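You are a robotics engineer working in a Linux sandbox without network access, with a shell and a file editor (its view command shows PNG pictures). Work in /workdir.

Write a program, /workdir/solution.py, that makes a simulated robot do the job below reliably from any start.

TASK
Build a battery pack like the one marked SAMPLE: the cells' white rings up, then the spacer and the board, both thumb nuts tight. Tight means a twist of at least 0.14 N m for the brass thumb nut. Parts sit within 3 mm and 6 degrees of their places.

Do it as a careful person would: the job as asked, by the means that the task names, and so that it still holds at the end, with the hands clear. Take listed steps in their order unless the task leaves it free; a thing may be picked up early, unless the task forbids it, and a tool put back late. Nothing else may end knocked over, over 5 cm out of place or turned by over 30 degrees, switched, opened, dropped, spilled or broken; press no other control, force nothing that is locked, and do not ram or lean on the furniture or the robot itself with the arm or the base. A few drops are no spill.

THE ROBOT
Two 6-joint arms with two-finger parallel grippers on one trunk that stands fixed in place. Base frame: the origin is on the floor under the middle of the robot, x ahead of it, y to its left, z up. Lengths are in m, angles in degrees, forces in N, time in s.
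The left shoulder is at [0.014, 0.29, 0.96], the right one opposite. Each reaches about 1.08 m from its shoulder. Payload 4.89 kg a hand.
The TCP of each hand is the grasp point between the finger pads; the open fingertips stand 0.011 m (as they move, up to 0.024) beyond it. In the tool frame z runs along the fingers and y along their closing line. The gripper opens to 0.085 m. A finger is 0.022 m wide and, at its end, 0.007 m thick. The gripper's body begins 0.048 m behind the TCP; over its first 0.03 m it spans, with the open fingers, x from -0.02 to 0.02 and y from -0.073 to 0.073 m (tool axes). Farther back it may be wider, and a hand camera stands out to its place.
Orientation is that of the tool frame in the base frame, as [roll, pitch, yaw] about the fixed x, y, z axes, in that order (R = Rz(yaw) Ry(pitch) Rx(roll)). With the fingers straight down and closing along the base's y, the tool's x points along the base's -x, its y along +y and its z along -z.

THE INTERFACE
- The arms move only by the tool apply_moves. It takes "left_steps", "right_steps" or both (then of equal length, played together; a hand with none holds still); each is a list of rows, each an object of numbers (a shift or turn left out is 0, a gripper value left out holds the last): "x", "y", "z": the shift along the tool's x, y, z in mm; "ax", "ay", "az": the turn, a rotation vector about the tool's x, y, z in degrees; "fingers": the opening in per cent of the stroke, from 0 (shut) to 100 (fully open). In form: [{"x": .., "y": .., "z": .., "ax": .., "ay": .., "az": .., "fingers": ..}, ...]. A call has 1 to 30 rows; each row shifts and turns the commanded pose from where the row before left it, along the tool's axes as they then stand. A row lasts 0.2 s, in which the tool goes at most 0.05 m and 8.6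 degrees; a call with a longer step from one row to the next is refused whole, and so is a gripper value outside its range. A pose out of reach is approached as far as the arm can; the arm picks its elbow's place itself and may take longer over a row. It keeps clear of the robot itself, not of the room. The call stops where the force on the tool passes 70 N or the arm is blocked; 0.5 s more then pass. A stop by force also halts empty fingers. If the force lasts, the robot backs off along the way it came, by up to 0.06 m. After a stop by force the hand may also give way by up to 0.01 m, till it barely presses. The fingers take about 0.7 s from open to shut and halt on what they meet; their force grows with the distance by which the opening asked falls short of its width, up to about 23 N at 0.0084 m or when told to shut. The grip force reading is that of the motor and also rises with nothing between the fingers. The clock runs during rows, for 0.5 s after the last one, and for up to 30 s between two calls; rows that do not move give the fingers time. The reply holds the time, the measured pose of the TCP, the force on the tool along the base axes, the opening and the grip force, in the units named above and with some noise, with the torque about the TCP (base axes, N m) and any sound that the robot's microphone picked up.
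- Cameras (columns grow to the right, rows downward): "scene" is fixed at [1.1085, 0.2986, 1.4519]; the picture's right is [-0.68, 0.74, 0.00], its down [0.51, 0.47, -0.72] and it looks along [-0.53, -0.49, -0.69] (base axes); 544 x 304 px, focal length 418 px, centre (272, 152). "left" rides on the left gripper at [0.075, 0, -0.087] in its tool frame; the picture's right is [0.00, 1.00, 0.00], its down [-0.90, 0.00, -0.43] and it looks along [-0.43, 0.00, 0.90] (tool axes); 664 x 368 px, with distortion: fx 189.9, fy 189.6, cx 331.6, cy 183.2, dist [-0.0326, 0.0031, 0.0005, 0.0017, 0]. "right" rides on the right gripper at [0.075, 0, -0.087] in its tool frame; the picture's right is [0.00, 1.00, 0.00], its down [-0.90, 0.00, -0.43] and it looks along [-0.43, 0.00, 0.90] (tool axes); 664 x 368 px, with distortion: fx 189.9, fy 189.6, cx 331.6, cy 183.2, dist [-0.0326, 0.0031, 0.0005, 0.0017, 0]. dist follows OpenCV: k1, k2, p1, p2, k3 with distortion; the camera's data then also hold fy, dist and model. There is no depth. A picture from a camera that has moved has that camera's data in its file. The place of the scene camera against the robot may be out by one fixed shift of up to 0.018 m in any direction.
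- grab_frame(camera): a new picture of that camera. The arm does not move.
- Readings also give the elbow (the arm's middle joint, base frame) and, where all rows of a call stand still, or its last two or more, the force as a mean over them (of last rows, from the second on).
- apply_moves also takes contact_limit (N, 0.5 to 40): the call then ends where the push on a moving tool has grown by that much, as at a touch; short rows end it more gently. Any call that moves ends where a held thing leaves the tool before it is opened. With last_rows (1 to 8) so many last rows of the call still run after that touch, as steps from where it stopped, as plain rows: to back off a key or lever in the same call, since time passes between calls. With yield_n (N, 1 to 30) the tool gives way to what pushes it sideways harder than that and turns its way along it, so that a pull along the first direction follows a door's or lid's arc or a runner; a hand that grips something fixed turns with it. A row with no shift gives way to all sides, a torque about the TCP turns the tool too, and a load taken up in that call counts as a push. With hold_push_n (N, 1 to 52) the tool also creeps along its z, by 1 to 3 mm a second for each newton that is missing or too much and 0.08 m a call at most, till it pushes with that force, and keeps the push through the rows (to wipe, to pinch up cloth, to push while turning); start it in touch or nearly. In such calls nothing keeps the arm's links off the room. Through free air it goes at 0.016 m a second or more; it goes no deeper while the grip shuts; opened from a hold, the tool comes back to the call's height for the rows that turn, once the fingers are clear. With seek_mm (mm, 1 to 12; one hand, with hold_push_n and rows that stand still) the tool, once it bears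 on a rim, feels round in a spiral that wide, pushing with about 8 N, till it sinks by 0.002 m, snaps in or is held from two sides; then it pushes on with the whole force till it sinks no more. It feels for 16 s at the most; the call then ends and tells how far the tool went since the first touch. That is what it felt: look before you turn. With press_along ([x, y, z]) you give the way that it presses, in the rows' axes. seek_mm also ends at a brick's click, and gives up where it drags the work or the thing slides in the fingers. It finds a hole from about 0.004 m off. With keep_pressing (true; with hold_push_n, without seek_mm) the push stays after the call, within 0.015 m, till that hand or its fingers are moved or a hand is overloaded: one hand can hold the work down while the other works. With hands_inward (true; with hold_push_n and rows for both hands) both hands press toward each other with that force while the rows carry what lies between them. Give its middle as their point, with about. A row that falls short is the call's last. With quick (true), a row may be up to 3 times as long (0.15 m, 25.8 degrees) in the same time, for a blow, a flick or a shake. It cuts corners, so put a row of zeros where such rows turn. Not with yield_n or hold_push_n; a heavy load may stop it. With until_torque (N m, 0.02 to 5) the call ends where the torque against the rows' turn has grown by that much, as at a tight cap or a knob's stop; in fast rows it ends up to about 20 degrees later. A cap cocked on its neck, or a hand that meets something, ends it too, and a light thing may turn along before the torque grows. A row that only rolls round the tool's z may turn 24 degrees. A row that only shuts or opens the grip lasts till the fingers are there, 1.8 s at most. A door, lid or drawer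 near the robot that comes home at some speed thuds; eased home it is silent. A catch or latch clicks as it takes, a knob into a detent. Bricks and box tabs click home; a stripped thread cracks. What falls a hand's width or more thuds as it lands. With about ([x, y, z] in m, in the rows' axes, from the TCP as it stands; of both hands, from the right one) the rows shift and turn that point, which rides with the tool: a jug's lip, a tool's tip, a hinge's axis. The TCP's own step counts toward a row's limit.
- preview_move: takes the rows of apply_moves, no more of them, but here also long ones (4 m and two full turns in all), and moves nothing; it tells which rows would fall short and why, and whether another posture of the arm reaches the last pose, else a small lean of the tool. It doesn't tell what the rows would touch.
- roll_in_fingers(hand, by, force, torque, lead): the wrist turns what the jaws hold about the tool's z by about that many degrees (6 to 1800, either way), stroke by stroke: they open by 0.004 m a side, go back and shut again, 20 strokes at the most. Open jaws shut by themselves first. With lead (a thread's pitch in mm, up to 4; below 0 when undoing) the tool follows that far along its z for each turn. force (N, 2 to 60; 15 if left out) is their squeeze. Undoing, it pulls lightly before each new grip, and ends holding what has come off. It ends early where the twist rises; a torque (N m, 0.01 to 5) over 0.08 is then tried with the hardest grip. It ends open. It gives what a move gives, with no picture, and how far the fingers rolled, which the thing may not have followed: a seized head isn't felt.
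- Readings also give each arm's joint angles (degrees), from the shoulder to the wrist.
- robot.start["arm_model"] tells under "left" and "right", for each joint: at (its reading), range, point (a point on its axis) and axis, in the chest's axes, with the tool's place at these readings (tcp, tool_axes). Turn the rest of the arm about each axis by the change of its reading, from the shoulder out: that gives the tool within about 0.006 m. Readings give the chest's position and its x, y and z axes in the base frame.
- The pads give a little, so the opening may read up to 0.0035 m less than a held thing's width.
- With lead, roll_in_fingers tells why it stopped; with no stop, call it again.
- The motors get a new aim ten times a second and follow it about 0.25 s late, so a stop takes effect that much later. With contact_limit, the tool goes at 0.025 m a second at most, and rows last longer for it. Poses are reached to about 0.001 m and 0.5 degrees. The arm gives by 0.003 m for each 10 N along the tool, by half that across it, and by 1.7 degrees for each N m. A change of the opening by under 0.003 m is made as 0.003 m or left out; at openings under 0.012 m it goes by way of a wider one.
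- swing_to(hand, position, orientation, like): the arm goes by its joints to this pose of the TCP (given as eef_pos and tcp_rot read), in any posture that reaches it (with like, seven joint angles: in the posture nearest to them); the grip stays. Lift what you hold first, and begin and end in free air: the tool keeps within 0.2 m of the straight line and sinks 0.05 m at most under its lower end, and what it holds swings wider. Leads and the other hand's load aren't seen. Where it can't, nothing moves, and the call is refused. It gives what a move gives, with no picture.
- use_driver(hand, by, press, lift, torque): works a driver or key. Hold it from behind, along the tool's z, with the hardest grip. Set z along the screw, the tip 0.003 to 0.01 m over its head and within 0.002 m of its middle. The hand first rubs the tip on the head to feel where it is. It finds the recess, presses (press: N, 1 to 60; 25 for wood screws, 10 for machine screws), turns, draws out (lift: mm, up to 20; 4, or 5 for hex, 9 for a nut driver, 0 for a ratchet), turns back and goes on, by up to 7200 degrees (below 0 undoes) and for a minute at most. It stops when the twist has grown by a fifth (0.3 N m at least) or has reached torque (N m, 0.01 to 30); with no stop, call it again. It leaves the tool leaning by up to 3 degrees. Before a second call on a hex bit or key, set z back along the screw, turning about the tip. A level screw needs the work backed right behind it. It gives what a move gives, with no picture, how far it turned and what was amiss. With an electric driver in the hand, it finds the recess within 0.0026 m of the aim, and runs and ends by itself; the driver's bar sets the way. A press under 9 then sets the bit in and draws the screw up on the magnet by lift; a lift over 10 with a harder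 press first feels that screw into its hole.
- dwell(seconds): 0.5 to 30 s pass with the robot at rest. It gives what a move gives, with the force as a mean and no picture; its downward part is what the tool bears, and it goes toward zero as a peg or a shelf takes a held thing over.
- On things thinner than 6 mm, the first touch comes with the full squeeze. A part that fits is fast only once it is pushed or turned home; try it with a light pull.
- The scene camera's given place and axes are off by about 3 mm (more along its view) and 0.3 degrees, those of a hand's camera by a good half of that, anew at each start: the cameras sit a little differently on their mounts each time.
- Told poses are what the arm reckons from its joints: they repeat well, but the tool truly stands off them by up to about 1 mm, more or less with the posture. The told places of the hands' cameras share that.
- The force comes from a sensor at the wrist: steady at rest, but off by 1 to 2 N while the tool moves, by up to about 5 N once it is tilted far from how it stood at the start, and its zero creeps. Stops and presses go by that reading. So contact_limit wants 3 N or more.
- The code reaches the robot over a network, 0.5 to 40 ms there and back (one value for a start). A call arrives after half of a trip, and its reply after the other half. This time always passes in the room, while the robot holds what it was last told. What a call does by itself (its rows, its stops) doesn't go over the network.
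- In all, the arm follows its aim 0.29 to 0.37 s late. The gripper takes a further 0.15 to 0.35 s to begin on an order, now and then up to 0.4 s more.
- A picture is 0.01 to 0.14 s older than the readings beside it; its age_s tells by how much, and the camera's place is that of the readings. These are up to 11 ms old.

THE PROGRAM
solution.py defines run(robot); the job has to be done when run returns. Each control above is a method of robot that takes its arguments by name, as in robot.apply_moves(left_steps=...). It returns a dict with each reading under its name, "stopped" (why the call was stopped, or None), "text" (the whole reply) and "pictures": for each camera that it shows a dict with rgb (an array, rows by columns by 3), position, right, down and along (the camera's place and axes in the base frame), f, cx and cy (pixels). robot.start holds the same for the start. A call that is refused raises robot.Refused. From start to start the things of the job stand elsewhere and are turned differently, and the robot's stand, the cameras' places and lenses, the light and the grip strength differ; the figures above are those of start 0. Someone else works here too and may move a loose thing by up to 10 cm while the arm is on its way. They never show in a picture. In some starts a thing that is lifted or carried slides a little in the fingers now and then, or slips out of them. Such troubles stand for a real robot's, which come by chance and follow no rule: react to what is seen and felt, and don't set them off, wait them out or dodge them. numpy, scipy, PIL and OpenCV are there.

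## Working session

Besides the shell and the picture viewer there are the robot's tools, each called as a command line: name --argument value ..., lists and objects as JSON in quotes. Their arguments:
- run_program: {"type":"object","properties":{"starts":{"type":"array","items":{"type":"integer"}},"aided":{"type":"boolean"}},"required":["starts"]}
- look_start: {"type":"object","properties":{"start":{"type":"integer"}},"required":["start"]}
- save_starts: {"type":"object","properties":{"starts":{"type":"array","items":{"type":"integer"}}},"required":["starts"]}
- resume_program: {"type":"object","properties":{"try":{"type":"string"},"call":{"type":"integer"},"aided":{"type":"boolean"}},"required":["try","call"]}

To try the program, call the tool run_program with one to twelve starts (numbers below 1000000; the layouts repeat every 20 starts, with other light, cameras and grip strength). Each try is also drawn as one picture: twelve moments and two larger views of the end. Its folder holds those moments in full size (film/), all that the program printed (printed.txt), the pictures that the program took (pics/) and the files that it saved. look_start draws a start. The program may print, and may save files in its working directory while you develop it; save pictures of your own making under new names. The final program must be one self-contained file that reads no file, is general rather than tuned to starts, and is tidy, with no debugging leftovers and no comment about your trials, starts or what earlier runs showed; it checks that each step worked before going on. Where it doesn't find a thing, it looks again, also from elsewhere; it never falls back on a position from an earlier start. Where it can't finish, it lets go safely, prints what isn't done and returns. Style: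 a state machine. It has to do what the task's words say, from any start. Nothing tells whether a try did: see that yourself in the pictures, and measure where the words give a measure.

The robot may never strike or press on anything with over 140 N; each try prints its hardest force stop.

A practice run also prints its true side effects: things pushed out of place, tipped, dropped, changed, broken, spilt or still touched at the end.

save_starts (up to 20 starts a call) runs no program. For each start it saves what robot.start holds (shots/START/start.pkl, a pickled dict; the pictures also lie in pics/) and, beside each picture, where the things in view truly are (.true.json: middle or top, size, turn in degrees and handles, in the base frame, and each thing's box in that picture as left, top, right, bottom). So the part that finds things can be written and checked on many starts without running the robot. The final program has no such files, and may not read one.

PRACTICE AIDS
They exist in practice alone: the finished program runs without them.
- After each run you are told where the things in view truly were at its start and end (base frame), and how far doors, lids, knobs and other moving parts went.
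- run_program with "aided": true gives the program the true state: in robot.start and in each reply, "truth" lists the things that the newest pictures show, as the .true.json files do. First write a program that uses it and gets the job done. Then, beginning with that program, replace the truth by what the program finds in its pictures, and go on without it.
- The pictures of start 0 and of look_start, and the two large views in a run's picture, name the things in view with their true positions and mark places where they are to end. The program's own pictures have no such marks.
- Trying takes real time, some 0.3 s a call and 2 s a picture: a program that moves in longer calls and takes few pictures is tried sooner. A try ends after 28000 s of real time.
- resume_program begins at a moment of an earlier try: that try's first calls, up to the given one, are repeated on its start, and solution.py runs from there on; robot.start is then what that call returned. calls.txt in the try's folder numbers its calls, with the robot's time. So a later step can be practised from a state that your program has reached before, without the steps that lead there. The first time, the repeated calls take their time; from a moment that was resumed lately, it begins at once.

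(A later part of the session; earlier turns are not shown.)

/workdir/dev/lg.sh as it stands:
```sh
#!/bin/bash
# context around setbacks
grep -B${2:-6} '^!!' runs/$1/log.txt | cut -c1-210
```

run_program --starts '[3,4,13,9,2,10,17,11]' --aided true

```text
start 3: the program ran to its end; ended at 787 s after 499 calls; force stops 0; side effects: none; picture: runs/016_start3/film.png
truly, at the start (base frame, m): pack base middle [0.879, -0.016, 0.788], turned 123.0 degrees; pack cell middle [0.718, 0.243, 0.761], turned 90.0 degrees; pack cell middle [0.718, 0.193, 0.761], turned 90.0 degrees; pack cell middle [0.718, 0.143, 0.761], turned 90.0 degrees; pack cell middle [0.718, 0.093, 0.761], turned 90.0 degrees; cell spacer middle [0.681, -0.238, 0.768], turned 75.0 degrees; protection board middle [0.753, -0.208, 0.762], turned -90.0 degrees; brass thumb nut middle [0.68, 0.317, 0.746], turned 34.0 degrees; brass thumb nut middle [0.617, 0.118, 0.746], turned 109.0 degrees; sample battery pack middle [0.828, 0.182, 0.79], turned -90.0 degrees; pack work board middle [0.753, -0.018, 0.749], turned -90.0 degrees
truly, at the end (base frame, m): pack base middle [0.77, -0.028, 0.79], turned 87.0 degrees; pack cell middle [0.769, -0.064, 0.786], turned -84.0 degrees; pack cell middle [0.77, -0.04, 0.786], turned -102.0 degrees; pack cell middle [0.771, -0.016, 0.786], turned -105.0 degrees; pack cell middle [0.772, 0.008, 0.786], turned -86.0 degrees; cell spacer middle [0.77, -0.027, 0.807], turned -92.0 degrees; protection board middle [0.771, -0.027, 0.823], turned -92.0 degrees; brass thumb nut middle [0.773, 0.034, 0.831], turned 46.0 degrees; brass thumb nut middle [0.768, -0.09, 0.831], turned 94.0 degrees; sample battery pack middle [0.827, 0.182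, 0.79], turned -90.0 degrees; blue work t-shirt middle [1.001, -0.527, 0.784], its own corners (two of the hem, then the upper outer ends) [[0.992, -0.433, 0.743], [1.02, -0.538, 0.742], [0.871, -0.446, 0.752], [1.06, -0.458, 0.741]], the middle of its top edge [0.968, -0.637, 0.745], 12% lying open; pack work board middle [0.751, -0.017, 0.749], turned -90.0 degrees
Setback in put_back: there is no room to put the spacer down
Setback in put_back: there is no room to put the spacer down
Setback in put_back: there is no room to put the spacer down
The pack is built and both nuts are tight.

start 4: the program ran to its end; ended at 676 s after 456 calls; force stops 0; side effects: none; picture: runs/016_start4/film.png
truly, at the start (base frame, m): pack base middle [0.782, -0.002, 0.788], turned 102.0 degrees; pack cell middle [0.618, 0.293, 0.761], turned 90.0 degrees; pack cell middle [0.618, 0.243, 0.761], turned 90.0 degrees; pack cell middle [0.618, 0.193, 0.761], turned 90.0 degrees; pack cell middle [0.618, 0.143, 0.761], turned 90.0 degrees; cell spacer middle [0.617, -0.009, 0.759], turned 33.0 degrees; protection board middle [0.653, -0.158, 0.762], turned -90.0 degrees; brass thumb nut middle [0.732, 0.122, 0.754], turned 153.0 degrees; brass thumb nut middle [0.511, 0.008, 0.746], turned 128.0 degrees; sample battery pack middle [0.728, 0.232, 0.79], turned -90.0 degrees; blue work t-shirt middle [0.901, -0.477, 0.784], its own corners (two of the hem, then the upper outer ends) [[0.892, -0.383, 0.743], [0.92, -0.488, 0.742], [0.771, -0.396, 0.752], [0.96, -0.408, 0.741]], the middle of its top edge [0.868, -0.587, 0.745], 12% lying open; pack work board middle [0.653, 0.032, 0.749], turned -90.0 degrees
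truly, at the end (base frame, m): pack base middle [0.736, 0.022, 0.79], turned 91.0 degrees; pack cell middle [0.736, -0.014, 0.786], turned -81.0 degrees; pack cell middle [0.736, 0.01, 0.786], turned -99.0 degrees; pack cell middle [0.736, 0.034, 0.786], turned -97.0 degrees; pack cell middle [0.736, 0.058, 0.786], turned -81.0 degrees; cell spacer middle [0.736, 0.022, 0.807], turned 91.0 degrees; protection board middle [0.736, 0.022, 0.823], turned -89.0 degrees; brass thumb nut middle [0.735, 0.084, 0.831], turned -112.0 degrees; brass thumb nut middle [0.737, -0.04, 0.831], turned 112.0 degrees; sample battery pack middle [0.728, 0.232, 0.79], turned -90.0 degrees; blue work t-shirt middle [0.901, -0.477, 0.784], its own corners (two of the hem, then the upper outer ends) [[0.892, -0.383, 0.743], [0.92, -0.488, 0.742], [0.771, -0.396, 0.752], [0.96, -0.408, 0.741]], the middle of its top edge [0.868, -0.587, 0.745], 12% lying open; pack work board middle [0.653, 0.032, 0.749], turned -90.0 degrees
The pack is built and both nuts are tight.

start 13: the program ran to its end; ended at 836 s after 535 calls; force stops 0; side effects: none; picture: runs/016_start13/film.png
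truly, at the start (base frame, m): pack base middle [0.706, 0.059, 0.788], turned 137.0 degrees; pack cell middle [0.54, 0.328, 0.761], turned 92.0 degrees; pack cell middle [0.542, 0.278, 0.761], turned 92.0 degrees; pack cell middle [0.544, 0.228, 0.761], turned 92.0 degrees; pack cell middle [0.545, 0.178, 0.761], turned 92.0 degrees; cell spacer middle [0.53, -0.069, 0.764], turned 106.0 degrees; protection board middle [0.588, -0.122, 0.762], turned -88.0 degrees; brass thumb nut middle [0.564, 0.141, 0.754], turned -110.0 degrees; brass thumb nut middle [0.593, 0.075, 0.754], turned -11.0 degrees; sample battery pack middle [0.652, 0.27, 0.79], turned -88.0 degrees; pack work board middle [0.583, 0.068, 0.749], turned -88.0 degrees
truly, at the end (base frame, m): pack base middle [0.653, 0.06, 0.79], turned 92.0 degrees; pack cell middle [0.655, 0.024, 0.786], turned -76.0 degrees; pack cell middle [0.654, 0.048, 0.786], turned -102.0 degrees; pack cell middle [0.653, 0.072, 0.786], turned -101.0 degrees; pack cell middle [0.652, 0.096, 0.786], turned -76.0 degrees; cell spacer middle [0.653, 0.06, 0.807], turned -88.0 degrees; protection board middle [0.653, 0.06, 0.823], turned -88.0 degrees; brass thumb nut middle [0.651, 0.122, 0.831], turned -48.0 degrees; brass thumb nut middle [0.655, -0.002, 0.831], turned -26.0 degrees; sample battery pack middle [0.652, 0.27, 0.79], turned -88.0 degrees; blue work t-shirt middle [0.851, -0.427, 0.784], its own corners (two of the hem, then the upper outer ends) [[0.842, -0.333, 0.743], [0.87, -0.438, 0.742], [0.721, -0.346, 0.752], [0.91, -0.358, 0.741]], the middle of its top edge [0.818, -0.537, 0.745], 12% lying open; pack work board middle [0.583, 0.068, 0.749], turned -88.0 degrees
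Setback in put_back: there is no room to put the spacer down
Setback in put_back: there is no room to put the spacer down
Setback in put_back: there is no room to put the spacer down
Setback in put_back: there is no room to put the spacer down
Setback in put_back: there is no room to put the spacer down
Setback in survey: the spacer has left the right hand
The pack is built and both nuts are tight.

start 9: the program ran to its end; ended at 758 s after 460 calls; force stops 0; side effects: none; picture: runs/016_start9/film.png
truly, at the start (base frame, m): pack base middle [0.716, -0.064, 0.79], turned -110.0 degrees; pack cell middle [0.675, 0.191, 0.761], turned 88.0 degrees; pack cell middle [0.674, 0.141, 0.761], turned 88.0 degrees; pack cell middle [0.673, 0.091, 0.761], turned 88.0 degrees; pack cell middle [0.671, 0.041, 0.761], turned 88.0 degrees; cell spacer middle [0.632, -0.259, 0.769], turned -92.0 degrees; protection board middle [0.697, -0.261, 0.762], turned -92.0 degrees; brass thumb nut middle [0.576, 0.06, 0.75], turned -94.0 degrees; brass thumb nut middle [0.588, -0.321, 0.754], turned 121.0 degrees; sample battery pack middle [0.784, 0.126, 0.79], turned -92.0 degrees; pack work board middle [0.703, -0.071, 0.749], turned -92.0 degrees
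truly, at the end (base frame, m): pack base middle [0.716, -0.064, 0.79], turned -111.0 degrees; pack cell middle [0.704, -0.097, 0.786], turned -102.0 degrees; pack cell middle [0.712, -0.075, 0.786], turned -119.0 degrees; pack cell middle [0.72, -0.052, 0.786], turned -121.0 degrees; pack cell middle [0.728, -0.03, 0.786], turned -102.0 degrees; cell spacer middle [0.716, -0.063, 0.807], turned -111.0 degrees; protection board middle [0.716, -0.063, 0.823], turned -111.0 degrees; brass thumb nut middle [0.58, 0.06, 0.75], turned -77.0 degrees; brass thumb nut middle [0.694, -0.122, 0.831], turned 87.0 degrees; sample battery pack middle [0.784, 0.126, 0.79], turned -92.0 degrees; pack work board middle [0.703, -0.071, 0.749], turned -92.0 degrees
Setback in fetch_part: the left hand has missed the nut
Setback in fetch_part: no hand can get at the nut
Setback in fetch_part: no hand can get at the nut
Setback in fetch_part: no hand can get at the nut
Setback in fetch_part: the nut is not where it was
Setback in fetch_part: no hand can get at the nut
Setback in fetch_part: the nut is not where it was
Setback in fetch_part: no hand can get at the nut
Not done. Still to be put in: nut. Nuts not tight: 2.

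start 2: the program ran to its end; ended at 687 s after 451 calls; force stops 0; side effects: none; picture: runs/016_start2/film.png
truly, at the start (base frame, m): pack base middle [0.783, -0.09, 0.79], turned 79.0 degrees; pack cell middle [0.668, 0.184, 0.761], turned 93.0 degrees; pack cell middle [0.671, 0.134, 0.761], turned 93.0 degrees; pack cell middle [0.673, 0.084, 0.761], turned 93.0 degrees; pack cell middle [0.675, 0.034, 0.761], turned 93.0 degrees; cell spacer middle [0.66, -0.268, 0.769], turned -87.0 degrees; protection board middle [0.725, -0.265, 0.762], turned -87.0 degrees; brass thumb nut middle [0.606, -0.008, 0.754], turned 124.0 degrees; brass thumb nut middle [0.616, -0.334, 0.754], turned 129.0 degrees; sample battery pack middle [0.781, 0.128, 0.79], turned -87.0 degrees; pack work board middle [0.716, -0.076, 0.749], turned -87.0 degrees
truly, at the end (base frame, m): pack base middle [0.742, -0.084, 0.79], turned 92.0 degrees; pack cell middle [0.744, -0.119, 0.786], turned -79.0 degrees; pack cell middle [0.743, -0.095, 0.786], turned -100.0 degrees; pack cell middle [0.742, -0.071, 0.786], turned -95.0 degrees; pack cell middle [0.741, -0.047, 0.786], turned -81.0 degrees; cell spacer middle [0.743, -0.083, 0.807], turned -88.0 degrees; protection board middle [0.742, -0.083, 0.823], turned -87.0 degrees; brass thumb nut middle [0.74, -0.022, 0.831], turned 144.0 degrees; brass thumb nut middle [0.744, -0.145, 0.831], turned 114.0 degrees; sample battery pack middle [0.781, 0.128, 0.79], turned -87.0 degrees; blue work t-shirt middle [0.951, -0.577, 0.784], its own corners (two of the hem, then the upper outer ends) [[0.942, -0.483, 0.743], [0.97, -0.588, 0.742], [0.821, -0.496, 0.752], [1.01, -0.508, 0.741]], the middle of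 its top edge [0.918, -0.687, 0.745], 12% lying open; pack work board middle [0.716, -0.075, 0.749], turned -87.0 degrees
The pack is built and both nuts are tight.

start 10: the program ran to its end; ended at 720 s after 456 calls; force stops 0; side effects: none; picture: runs/016_start10/film.png
truly, at the start (base frame, m): pack base middle [0.732, 0.068, 0.789], turned -5.0 degrees; pack cell middle [0.618, 0.343, 0.761], turned 90.0 degrees; pack cell middle [0.618, 0.293, 0.761], turned 90.0 degrees; pack cell middle [0.618, 0.243, 0.761], turned 90.0 degrees; pack cell middle [0.618, 0.193, 0.761], turned 90.0 degrees; cell spacer middle [0.756, -0.109, 0.759], turned -23.0 degrees; protection board middle [0.653, -0.108, 0.762], turned -90.0 degrees; brass thumb nut middle [0.567, 0.149, 0.754], turned -72.0 degrees; brass thumb nut middle [0.524, -0.058, 0.748], turned 92.0 degrees; sample battery pack middle [0.728, 0.282, 0.79], turned -90.0 degrees; pack work board middle [0.653, 0.082, 0.749], turned -90.0 degrees; blue work t-shirt middle [0.901, -0.427, 0.784], its own corners (two of the hem, then the upper outer ends) [[0.892, -0.333, 0.743], [0.92, -0.438, 0.742], [0.771, -0.346, 0.752], [0.96, -0.358, 0.741]], the middle of its top edge [0.868, -0.537, 0.745], 12% lying open
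truly, at the end (base frame, m): pack base middle [0.678, 0.071, 0.79], turned -88.0 degrees; pack cell middle [0.678, 0.035, 0.786], turned -75.0 degrees; pack cell middle [0.678, 0.059, 0.786], turned -100.0 degrees; pack cell middle [0.677, 0.083, 0.786], turned -85.0 degrees; pack cell middle [0.676, 0.107, 0.786], turned -80.0 degrees; cell spacer middle [0.677, 0.071, 0.807], turned -88.0 degrees; protection board middle [0.677, 0.071, 0.823], turned -88.0 degrees; brass thumb nut middle [0.676, 0.133, 0.831], turned -57.0 degrees; brass thumb nut middle [0.679, 0.009, 0.831], turned 74.0 degrees; sample battery pack middle [0.728, 0.282, 0.79], turned -90.0 degrees; blue work t-shirt middle [0.901, -0.427, 0.784], its own corners (two of the hem, then the upper outer ends) [[0.892, -0.333, 0.743], [0.92, -0.438, 0.742], [0.771, -0.346, 0.752], [0.96, -0.358, 0.741]], the middle of its top edge [0.868, -0.537, 0.745], 12% lying open; pack work board middle [0.653, 0.082, 0.749], turned -90.0 degrees
Setback in seat_part: the base is not where it was
The pack is built and both nuts are tight.

start 17: the program ran to its end; ended at 728 s after 455 calls; force stops 0; side effects: none; picture: runs/016_start17/film.png
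truly, at the start (base frame, m): pack base middle [0.834, -0.134, 0.789], turned -13.0 degrees; pack cell middle [0.713, 0.132, 0.761], turned 90.0 degrees; pack cell middle [0.714, 0.082, 0.761], turned 90.0 degrees; pack cell middle [0.714, 0.032, 0.761], turned 90.0 degrees; pack cell middle [0.714, -0.018, 0.761], turned 90.0 degrees; cell spacer middle [0.856, -0.248, 0.759], turned 14.0 degrees; protection board middle [0.752, -0.319, 0.762], turned -90.0 degrees; brass thumb nut middle [0.642, 0.031, 0.754], turned 124.0 degrees; brass thumb nut middle [0.651, -0.221, 0.754], turned 171.0 degrees; sample battery pack middle [0.824, 0.072, 0.79], turned -90.0 degrees; pack work board middle [0.751, -0.129, 0.749], turned -90.0 degrees
truly, at the end (base frame, m): pack base middle [0.728, -0.137, 0.79], turned 76.0 degrees; pack cell middle [0.719, -0.172, 0.786], turned -94.0 degrees; pack cell middle [0.725, -0.148, 0.786], turned -113.0 degrees; pack cell middle [0.731, -0.125, 0.786], turned -113.0 degrees; pack cell middle [0.737, -0.102, 0.786], turned -98.0 degrees; cell spacer middle [0.728, -0.137, 0.807], turned 76.0 degrees; protection board middle [0.729, -0.137, 0.823], turned -104.0 degrees; brass thumb nut middle [0.743, -0.077, 0.831], turned 129.0 degrees; brass thumb nut middle [0.713, -0.197, 0.831], turned 142.0 degrees; sample battery pack middle [0.824, 0.072, 0.79], turned -90.0 degrees; blue work t-shirt middle [1.001, -0.627, 0.784], its own corners (two of the hem, then the upper outer ends) [[0.992, -0.533, 0.743], [1.02, -0.638, 0.742], [0.871, -0.546, 0.752], [1.06, -0.558, 0.741]], the middle of its top edge [0.968, -0.737, 0.745], 12% lying open
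The pack is built and both nuts are tight.

start 11: the program ran to its end; ended at 772 s after 480 calls; force stops 0; side effects: none; picture: runs/016_start11/film.png
truly, at the start (base frame, m): pack base middle [0.557, 0.013, 0.79], turned -69.0 degrees; pack cell middle [0.603, 0.287, 0.761], turned 98.0 degrees; pack cell middle [0.61, 0.237, 0.761], turned 98.0 degrees; pack cell middle [0.616, 0.188, 0.761], turned 98.0 degrees; pack cell middle [0.623, 0.138, 0.761], turned 98.0 degrees; cell spacer middle [0.789, -0.053, 0.759], turned -164.0 degrees; protection board middle [0.698, -0.155, 0.762], turned -82.0 degrees; brass thumb nut middle [0.622, 0.096, 0.754], turned 159.0 degrees; brass thumb nut middle [0.649, 0.031, 0.754], turned 118.0 degrees; sample battery pack middle [0.72, 0.241, 0.79], turned -82.0 degrees; pack work board middle [0.673, 0.033, 0.749], turned -82.0 degrees
truly, at the end (base frame, m): pack base middle [0.709, 0.041, 0.79], turned -83.0 degrees; pack cell middle [0.713, 0.006, 0.786], turned -69.0 degrees; pack cell middle [0.711, 0.029, 0.786], turned -94.0 degrees; pack cell middle [0.708, 0.053, 0.786], turned -85.0 degrees; pack cell middle [0.705, 0.077, 0.786], turned -82.0 degrees; cell spacer middle [0.71, 0.041, 0.807], turned -84.0 degrees; protection board middle [0.709, 0.041, 0.823], turned -83.0 degrees; brass thumb nut middle [0.702, 0.103, 0.831], turned -174.0 degrees; brass thumb nut middle [0.716, -0.02, 0.831], turned 110.0 degrees; sample battery pack middle [0.72, 0.241, 0.79], turned -82.0 degrees; blue work t-shirt middle [0.901, -0.477, 0.784], its own corners (two of the hem, then the upper outer ends) [[0.892, -0.383, 0.743], [0.92, -0.488, 0.742], [0.771, -0.396, 0.752], [0.96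, -0.408, 0.741]], the middle of its top edge [0.868, -0.587, 0.745], 12% lying open
The pack is built and both nuts are tight.
```

```bash
cd /workdir; for s in 3 13; do echo "## $s"; grep -E 'spacer|^!!' runs/016_start$s/log.txt | grep -v 'search spacer' | cut -c1-170; done; echo '## 3'; awk '/== choose_site/{f=1} /== fetch/{exit} f' runs/016_start3/log.txt | cut -c1-170; echo '## 10'; dev/lg.sh 016_start10 3; echo '## 9'; awk '/gauge ..nut/{f=1} f' runs/016_start9/log.txt | grep -E 'nut|feel|^!!' | cut -c1-190 | head -30
```

```text
## 3
  examine spacer [683.8, -236.9, 757.4] rpy [-12.5, -3.7, 75.6] moved [1.1, 4.9, 8.0] shares [0.93, 0.93, 0.92, 0.89]
  take right spacer w=0.0307 held [-0.1, 0.0, 22.2] rpy [168.2, 0.0, 179.5] tool [685.6, -239.0, 779.6] rpy [-179.3, 3.7, -104.9]
  look #55 right spacer held [1.1, -0.2, 22.5] rpy [168.1, 1.0, 179.9] d [-1.1, -0.1, -0.4, -0.1, -0.9, -0.6]
!! Setback in put_back: there is no room to put the spacer down
  look #57 right spacer held [1.4, -0.1, 21.9] rpy [168.4, 0.7, 179.7] d [-0.3, -0.1, 0.7, 0.3, 0.3, 0.3]
!! Setback in put_back: there is no room to put the spacer down
  look #59 right spacer held [1.3, -0.1, 21.9] rpy [168.4, 0.8, 179.7] d [0.0, -0.0, -0.0, -0.0, -0.1, 0.0]
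!! Setback in put_back: there is no room to put the spacer down
  look #61 right spacer held [1.2, 0.3, 23.5] rpy [177.9, 0.9, 179.8] d [0.1, 0.7, -1.5, 9.5, -0.1, -0.1]
  look #62 right spacer held [1.1, 0.3, 23.8] rpy [178.0, 0.9, 179.8] d [0.1, 0.1, -0.2, 0.1, 0.0, -0.0]
  examine spacer [816.1, -207.9, 749.1] rpy [-0.6, 0.5, 89.3] moved [-0.6, 0.9, 0.0] shares [0.94, 0.98, 0.98, 0.96]
  take right spacer w=0.03 held [0.1, 0.0, 24.8] rpy [180.0, -0.4, 180.0] tool [816.4, -207.8, 773.9] rpy [-179.9, -0.1, -90.7]
  look #65 right spacer held [1.1, 0.3, 25.3] rpy [-179.9, 0.2, -180.0] d [-1.1, 0.3, -0.5, 0.1, -0.6, -0.0]
  look #66 right spacer held [1.1, 0.4, 25.4] rpy [-180.0, 0.3, -180.0] d [0.0, 0.0, -0.1, -0.0, -0.1, 0.0]
  look #67 right spacer held [1.3, 0.4, 25.3] rpy [-180.0, 0.2, -180.0] d [-0.2, 0.0, 0.1, 0.0, 0.1, -0.0]
  gauge ['spacer'] [0.4] shares [(0.98, 128)]
!! The pack is built and both nuts are tight.
## 13
  examine spacer [526.0, -69.1, 753.7] rpy [23.3, 0.1, 105.8] moved [1.1, 0.7, 0.8] shares [0.94, 0.93, 0.92, 0.93]
  take right spacer w=0.0304 held [-12.7, 0.0, 19.0] rpy [-156.7, 0.3, -0.2] tool [522.9, -56.6, 772.6] rpy [180.0, 0.4, 105.6]
  look #55 right spacer held [-14.4, -1.1, 19.7] rpy [-156.7, -0.1, -0.3] d [-1.6, 0.8, -1.1, -0.0, 0.4, -0.1]
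!! Setback in put_back: there is no room to put the spacer down
  look #57 right spacer held [-14.1, -1.6, 18.7] rpy [-153.0, 0.1, -0.0] d [0.3, 0.8, 0.7, 3.7, -0.3, -0.1]
!! Setback in put_back: there is no room to put the spacer down
  look #59 right spacer held [-14.1, -1.7, 18.6] rpy [-152.8, 0.1, 0.1] d [0.0, 0.1, 0.1, 0.2, -0.0, -0.0]
!! Setback in put_back: there is no room to put the spacer down
  look #61 right spacer held [-14.1, -1.7, 18.7] rpy [-152.8, 0.1, 0.1] d [-0.0, -0.0, -0.1, 0.1, 0.0, -0.0]
!! Setback in put_back: there is no room to put the spacer down
  look #63 right spacer held [-14.0, -2.1, 17.9] rpy [-147.5, 0.2, 0.1] d [0.1, 0.7, 0.6, 5.3, -0.2, 0.0]
!! Setback in put_back: there is no room to put the spacer down
!! Setback in survey: the spacer has left the right hand
  examine spacer [555.7, -8.9, 751.4] rpy [-0.6, -2.8, 12.5] moved [-0.1, -1.5, 0.6] shares [0.95, 0.97, 0.97, 0.95]
  take right spacer w=0.03 held [0.1, 0.0, 25.0] rpy [180.0, 0.3, 180.0] tool [554.7, -9.0, 776.3] rpy [-179.9, 2.5, -167.7]
  look #69 right spacer held [0.0, 0.0, 25.4] rpy [-179.9, 0.0, 179.8] d [0.1, 0.0, -0.5, 0.1, 0.2, 0.2]
  look #70 right spacer held [0.0, 0.1, 25.6] rpy [180.0, -0.1, 179.7] d [-0.0, 0.1, -0.1, -0.1, 0.2, 0.0]
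  look #71 right spacer held [0.2, 0.1, 25.2] rpy [180.0, -0.2, 179.8] d [-0.2, 0.0, 0.4, 0.0, 0.1, -0.1]
  gauge ['spacer'] [0.2] shares [(0.98, 130)]
!! The pack is built and both nuts are tight.
## 3
== choose_site t=62.6 cpu=15 call=34
  look #13 right
  look #14 right
  base True [874.0, -14.9, 746.3] rpy [5.0, -3.5, 123.1] d [-3.7, -4.6, 3.7, -0.4, -0.2, 0.8] share 0.98/498
  examine base [874.0, -14.9, 746.3] rpy [5.0, -3.5, 123.1] moved [6.2, -0.6, 3.0] shares [0.95, 1.0, 1.0, 0.98]
  site [25.0, -10.0, 0.0] rpy [0.0, 0.0, 90.0]
  look #15 right
  look #16 right
  base True [874.2, -14.7, 746.6] rpy [4.8, -3.6, 123.1] d [0.1, -0.2, 0.3, -0.2, -0.1, 0.0] share 0.99/514
  examine base [874.2, -14.7, 746.6] rpy [4.8, -3.6, 123.1] moved [0.2, 0.2, 0.3] shares [1.0, 1.0, 0.98, 0.99]
  feel right left [0.4, -0.5, 0.0, 0.3, -0.0, -0.3] F [0.2, -0.2, 0.6] 
  feel right left [-0.1, -0.0, 0.7, -0.2, -0.2, -0.4] F [0.3, -0.8, 0.4] 
  take right base w=0.0238 held [0.2, 0.0, 33.1] rpy [180.0, 0.3, 0.0] tool [875.5, -16.4, 779.6] rpy [178.6, -3.4, 123.4]
    inhand share 0.86/124
  look #17 right base held [-0.5, -0.7, 34.1] rpy [-180.0, 0.1, 0.0] d [-0.7, 0.7, -1.0, 0.0, 0.2, -0.0]
== set_base t=91.4 cpu=16 call=55
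  site [25.0, -10.0, 0.0] rpy [0.0, 0.0, 90.0]
    inhand share 0.86/124
  look #18 right base held [-0.6, -0.6, 33.9] rpy [-180.0, 0.3, -0.0] d [-0.0, -0.1, 0.2, -0.0, -0.2, 0.0]
  feel right left [0.5, -0.6, -9.7, 0.0, 0.3, 0.3] F [-0.3, 0.1, 0.8] STOP
  look #19 right
  look #20 right
  base True [772.1, -27.2, 747.9] rpy [0.0, 0.0, 89.5] d [-0.1, 0.3, 0.7, -0.0, 0.3, 0.2] share 0.99/544
  examine base [772.1, -27.2, 747.9] rpy [0.0, 0.0, 89.5] moved [-0.3, -0.1, 0.7] shares [0.86, 0.86, 1.0, 0.99]
## 10
    inhand share 0.65/46
  look #68 right nut held [-3.7, 0.3, 27.1] rpy [-179.7, 1.8, 179.9] d [1.0, -0.1, -5.2, -0.1, 23.9, 0.0]
  base False [678.8, 71.7, 747.3] rpy [-0.0, 0.0, 90.4] d [0.0, 0.0, 0.0, 0.0, 0.0, 0.0] share 1.00/8
!! Setback in seat_part: the base is not where it was
--
  look #86 right
  base True [678.2, 70.9, 747.2] rpy [-0.0, 0.0, 92.0] d [-0.2, 0.2, 0.0, -0.0, 0.0, 0.1] share 0.99/104
  gauge ['board', 'nut', 'nut'] [-0.2, 4.3, 4.4] shares [(0.98, 158), (0.96, 73), (0.95, 71), (0.65, 41), (0.77, 44)]
!! The pack is built and both nuts are tight.
## 9
  gauge ['nut'] [4.0] shares [(0.87, 72), (0.87, 72)]
  search nut views [65, 66] [([573, 60, 750], 0.86)]
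  examine nut [573.5, 60.0, 750.1] rpy [2.2, 88.0, 177.8] moved [1.2, -0.5, 0.3] shares [0.85, 0.78, 0.85, 0.69]
  feel left left [-0.3, -0.1, 0.6, 0.3, 0.2, 0.0] F [-0.7, 0.5, 0.5] 
  feel left left [-0.5, 0.9, 0.1, -0.2, -0.2, 0.1] F [-0.8, 0.9, 0.1] 
!! Setback in fetch_part: the left hand has missed the nut
  search nut views [67, 68] [([739, -88, 753], 0.86), ([577, 56, 757], 0.85), ([732, -188, 758], 0.79), ([588, -321, 758], 0.68), ([587, -268, 758], 0.67), ([586, -288, 758], 0.66)]
!! Setback in fetch_part: no hand can get at the nut
  search nut views [71, 72] [([739, -88, 753], 0.91), ([577, 60, 755], 0.87), ([732, -188, 755], 0.77), ([588, -321, 758], 0.7), ([587, -268, 758], 0.69), ([586, -288, 758], 0.68)]
!! Setback in fetch_part: no hand can get at the nut
  search nut views [75, 76] [([739, -89, 753], 0.91), ([578, 56, 757], 0.86), ([732, -189, 755], 0.8), ([588, -321, 758], 0.68), ([587, -268, 758], 0.68), ([586, -288, 758], 0.64)]
!! Setback in fetch_part: no hand can get at the nut
  search nut views [77, 78] [([578, 60, 750], 0.98), ([738, -89, 753], 0.88), ([730, -187, 758], 0.82), ([588, -321, 758], 0.68), ([587, -268, 758], 0.67), ([586, -288, 758], 0.65)]
  search nut views [79, 80] [([579, 62, 756], 0.83)]
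!! Setback in fetch_part: the nut is not where it was
  search nut views [81, 82] [([739, -88, 753], 0.91), ([578, 56, 757], 0.86), ([730, -187, 758], 0.81), ([586, -288, 758], 0.73), ([588, -334, 758], 0.65), ([587, -268, 758], 0.65), ([585, -
!! Setback in fetch_part: no hand can get at the nut
  search nut views [83, 84] [([579, 60, 750], 0.98), ([739, -89, 753], 0.91), ([730, -187, 758], 0.82), ([588, -321, 758], 0.71), ([587, -271, 758], 0.65), ([589, -304, 758], 0.61)]
  search nut views [85, 86] [([578, 60, 753], 0.86)]
!! Setback in fetch_part: the nut is not where it was
  search nut views [87, 88] [([739, -89, 753], 0.93), ([578, 56, 757], 0.88), ([732, -189, 755], 0.85), ([587, -268, 758], 0.66), ([587, -288, 758], 0.65), ([588, -321, 758], 0.64)]
!! Setback in fetch_part: no hand can get at the nut
!! Not done. Still to be put in: nut. Nuts not tight: 2.
```

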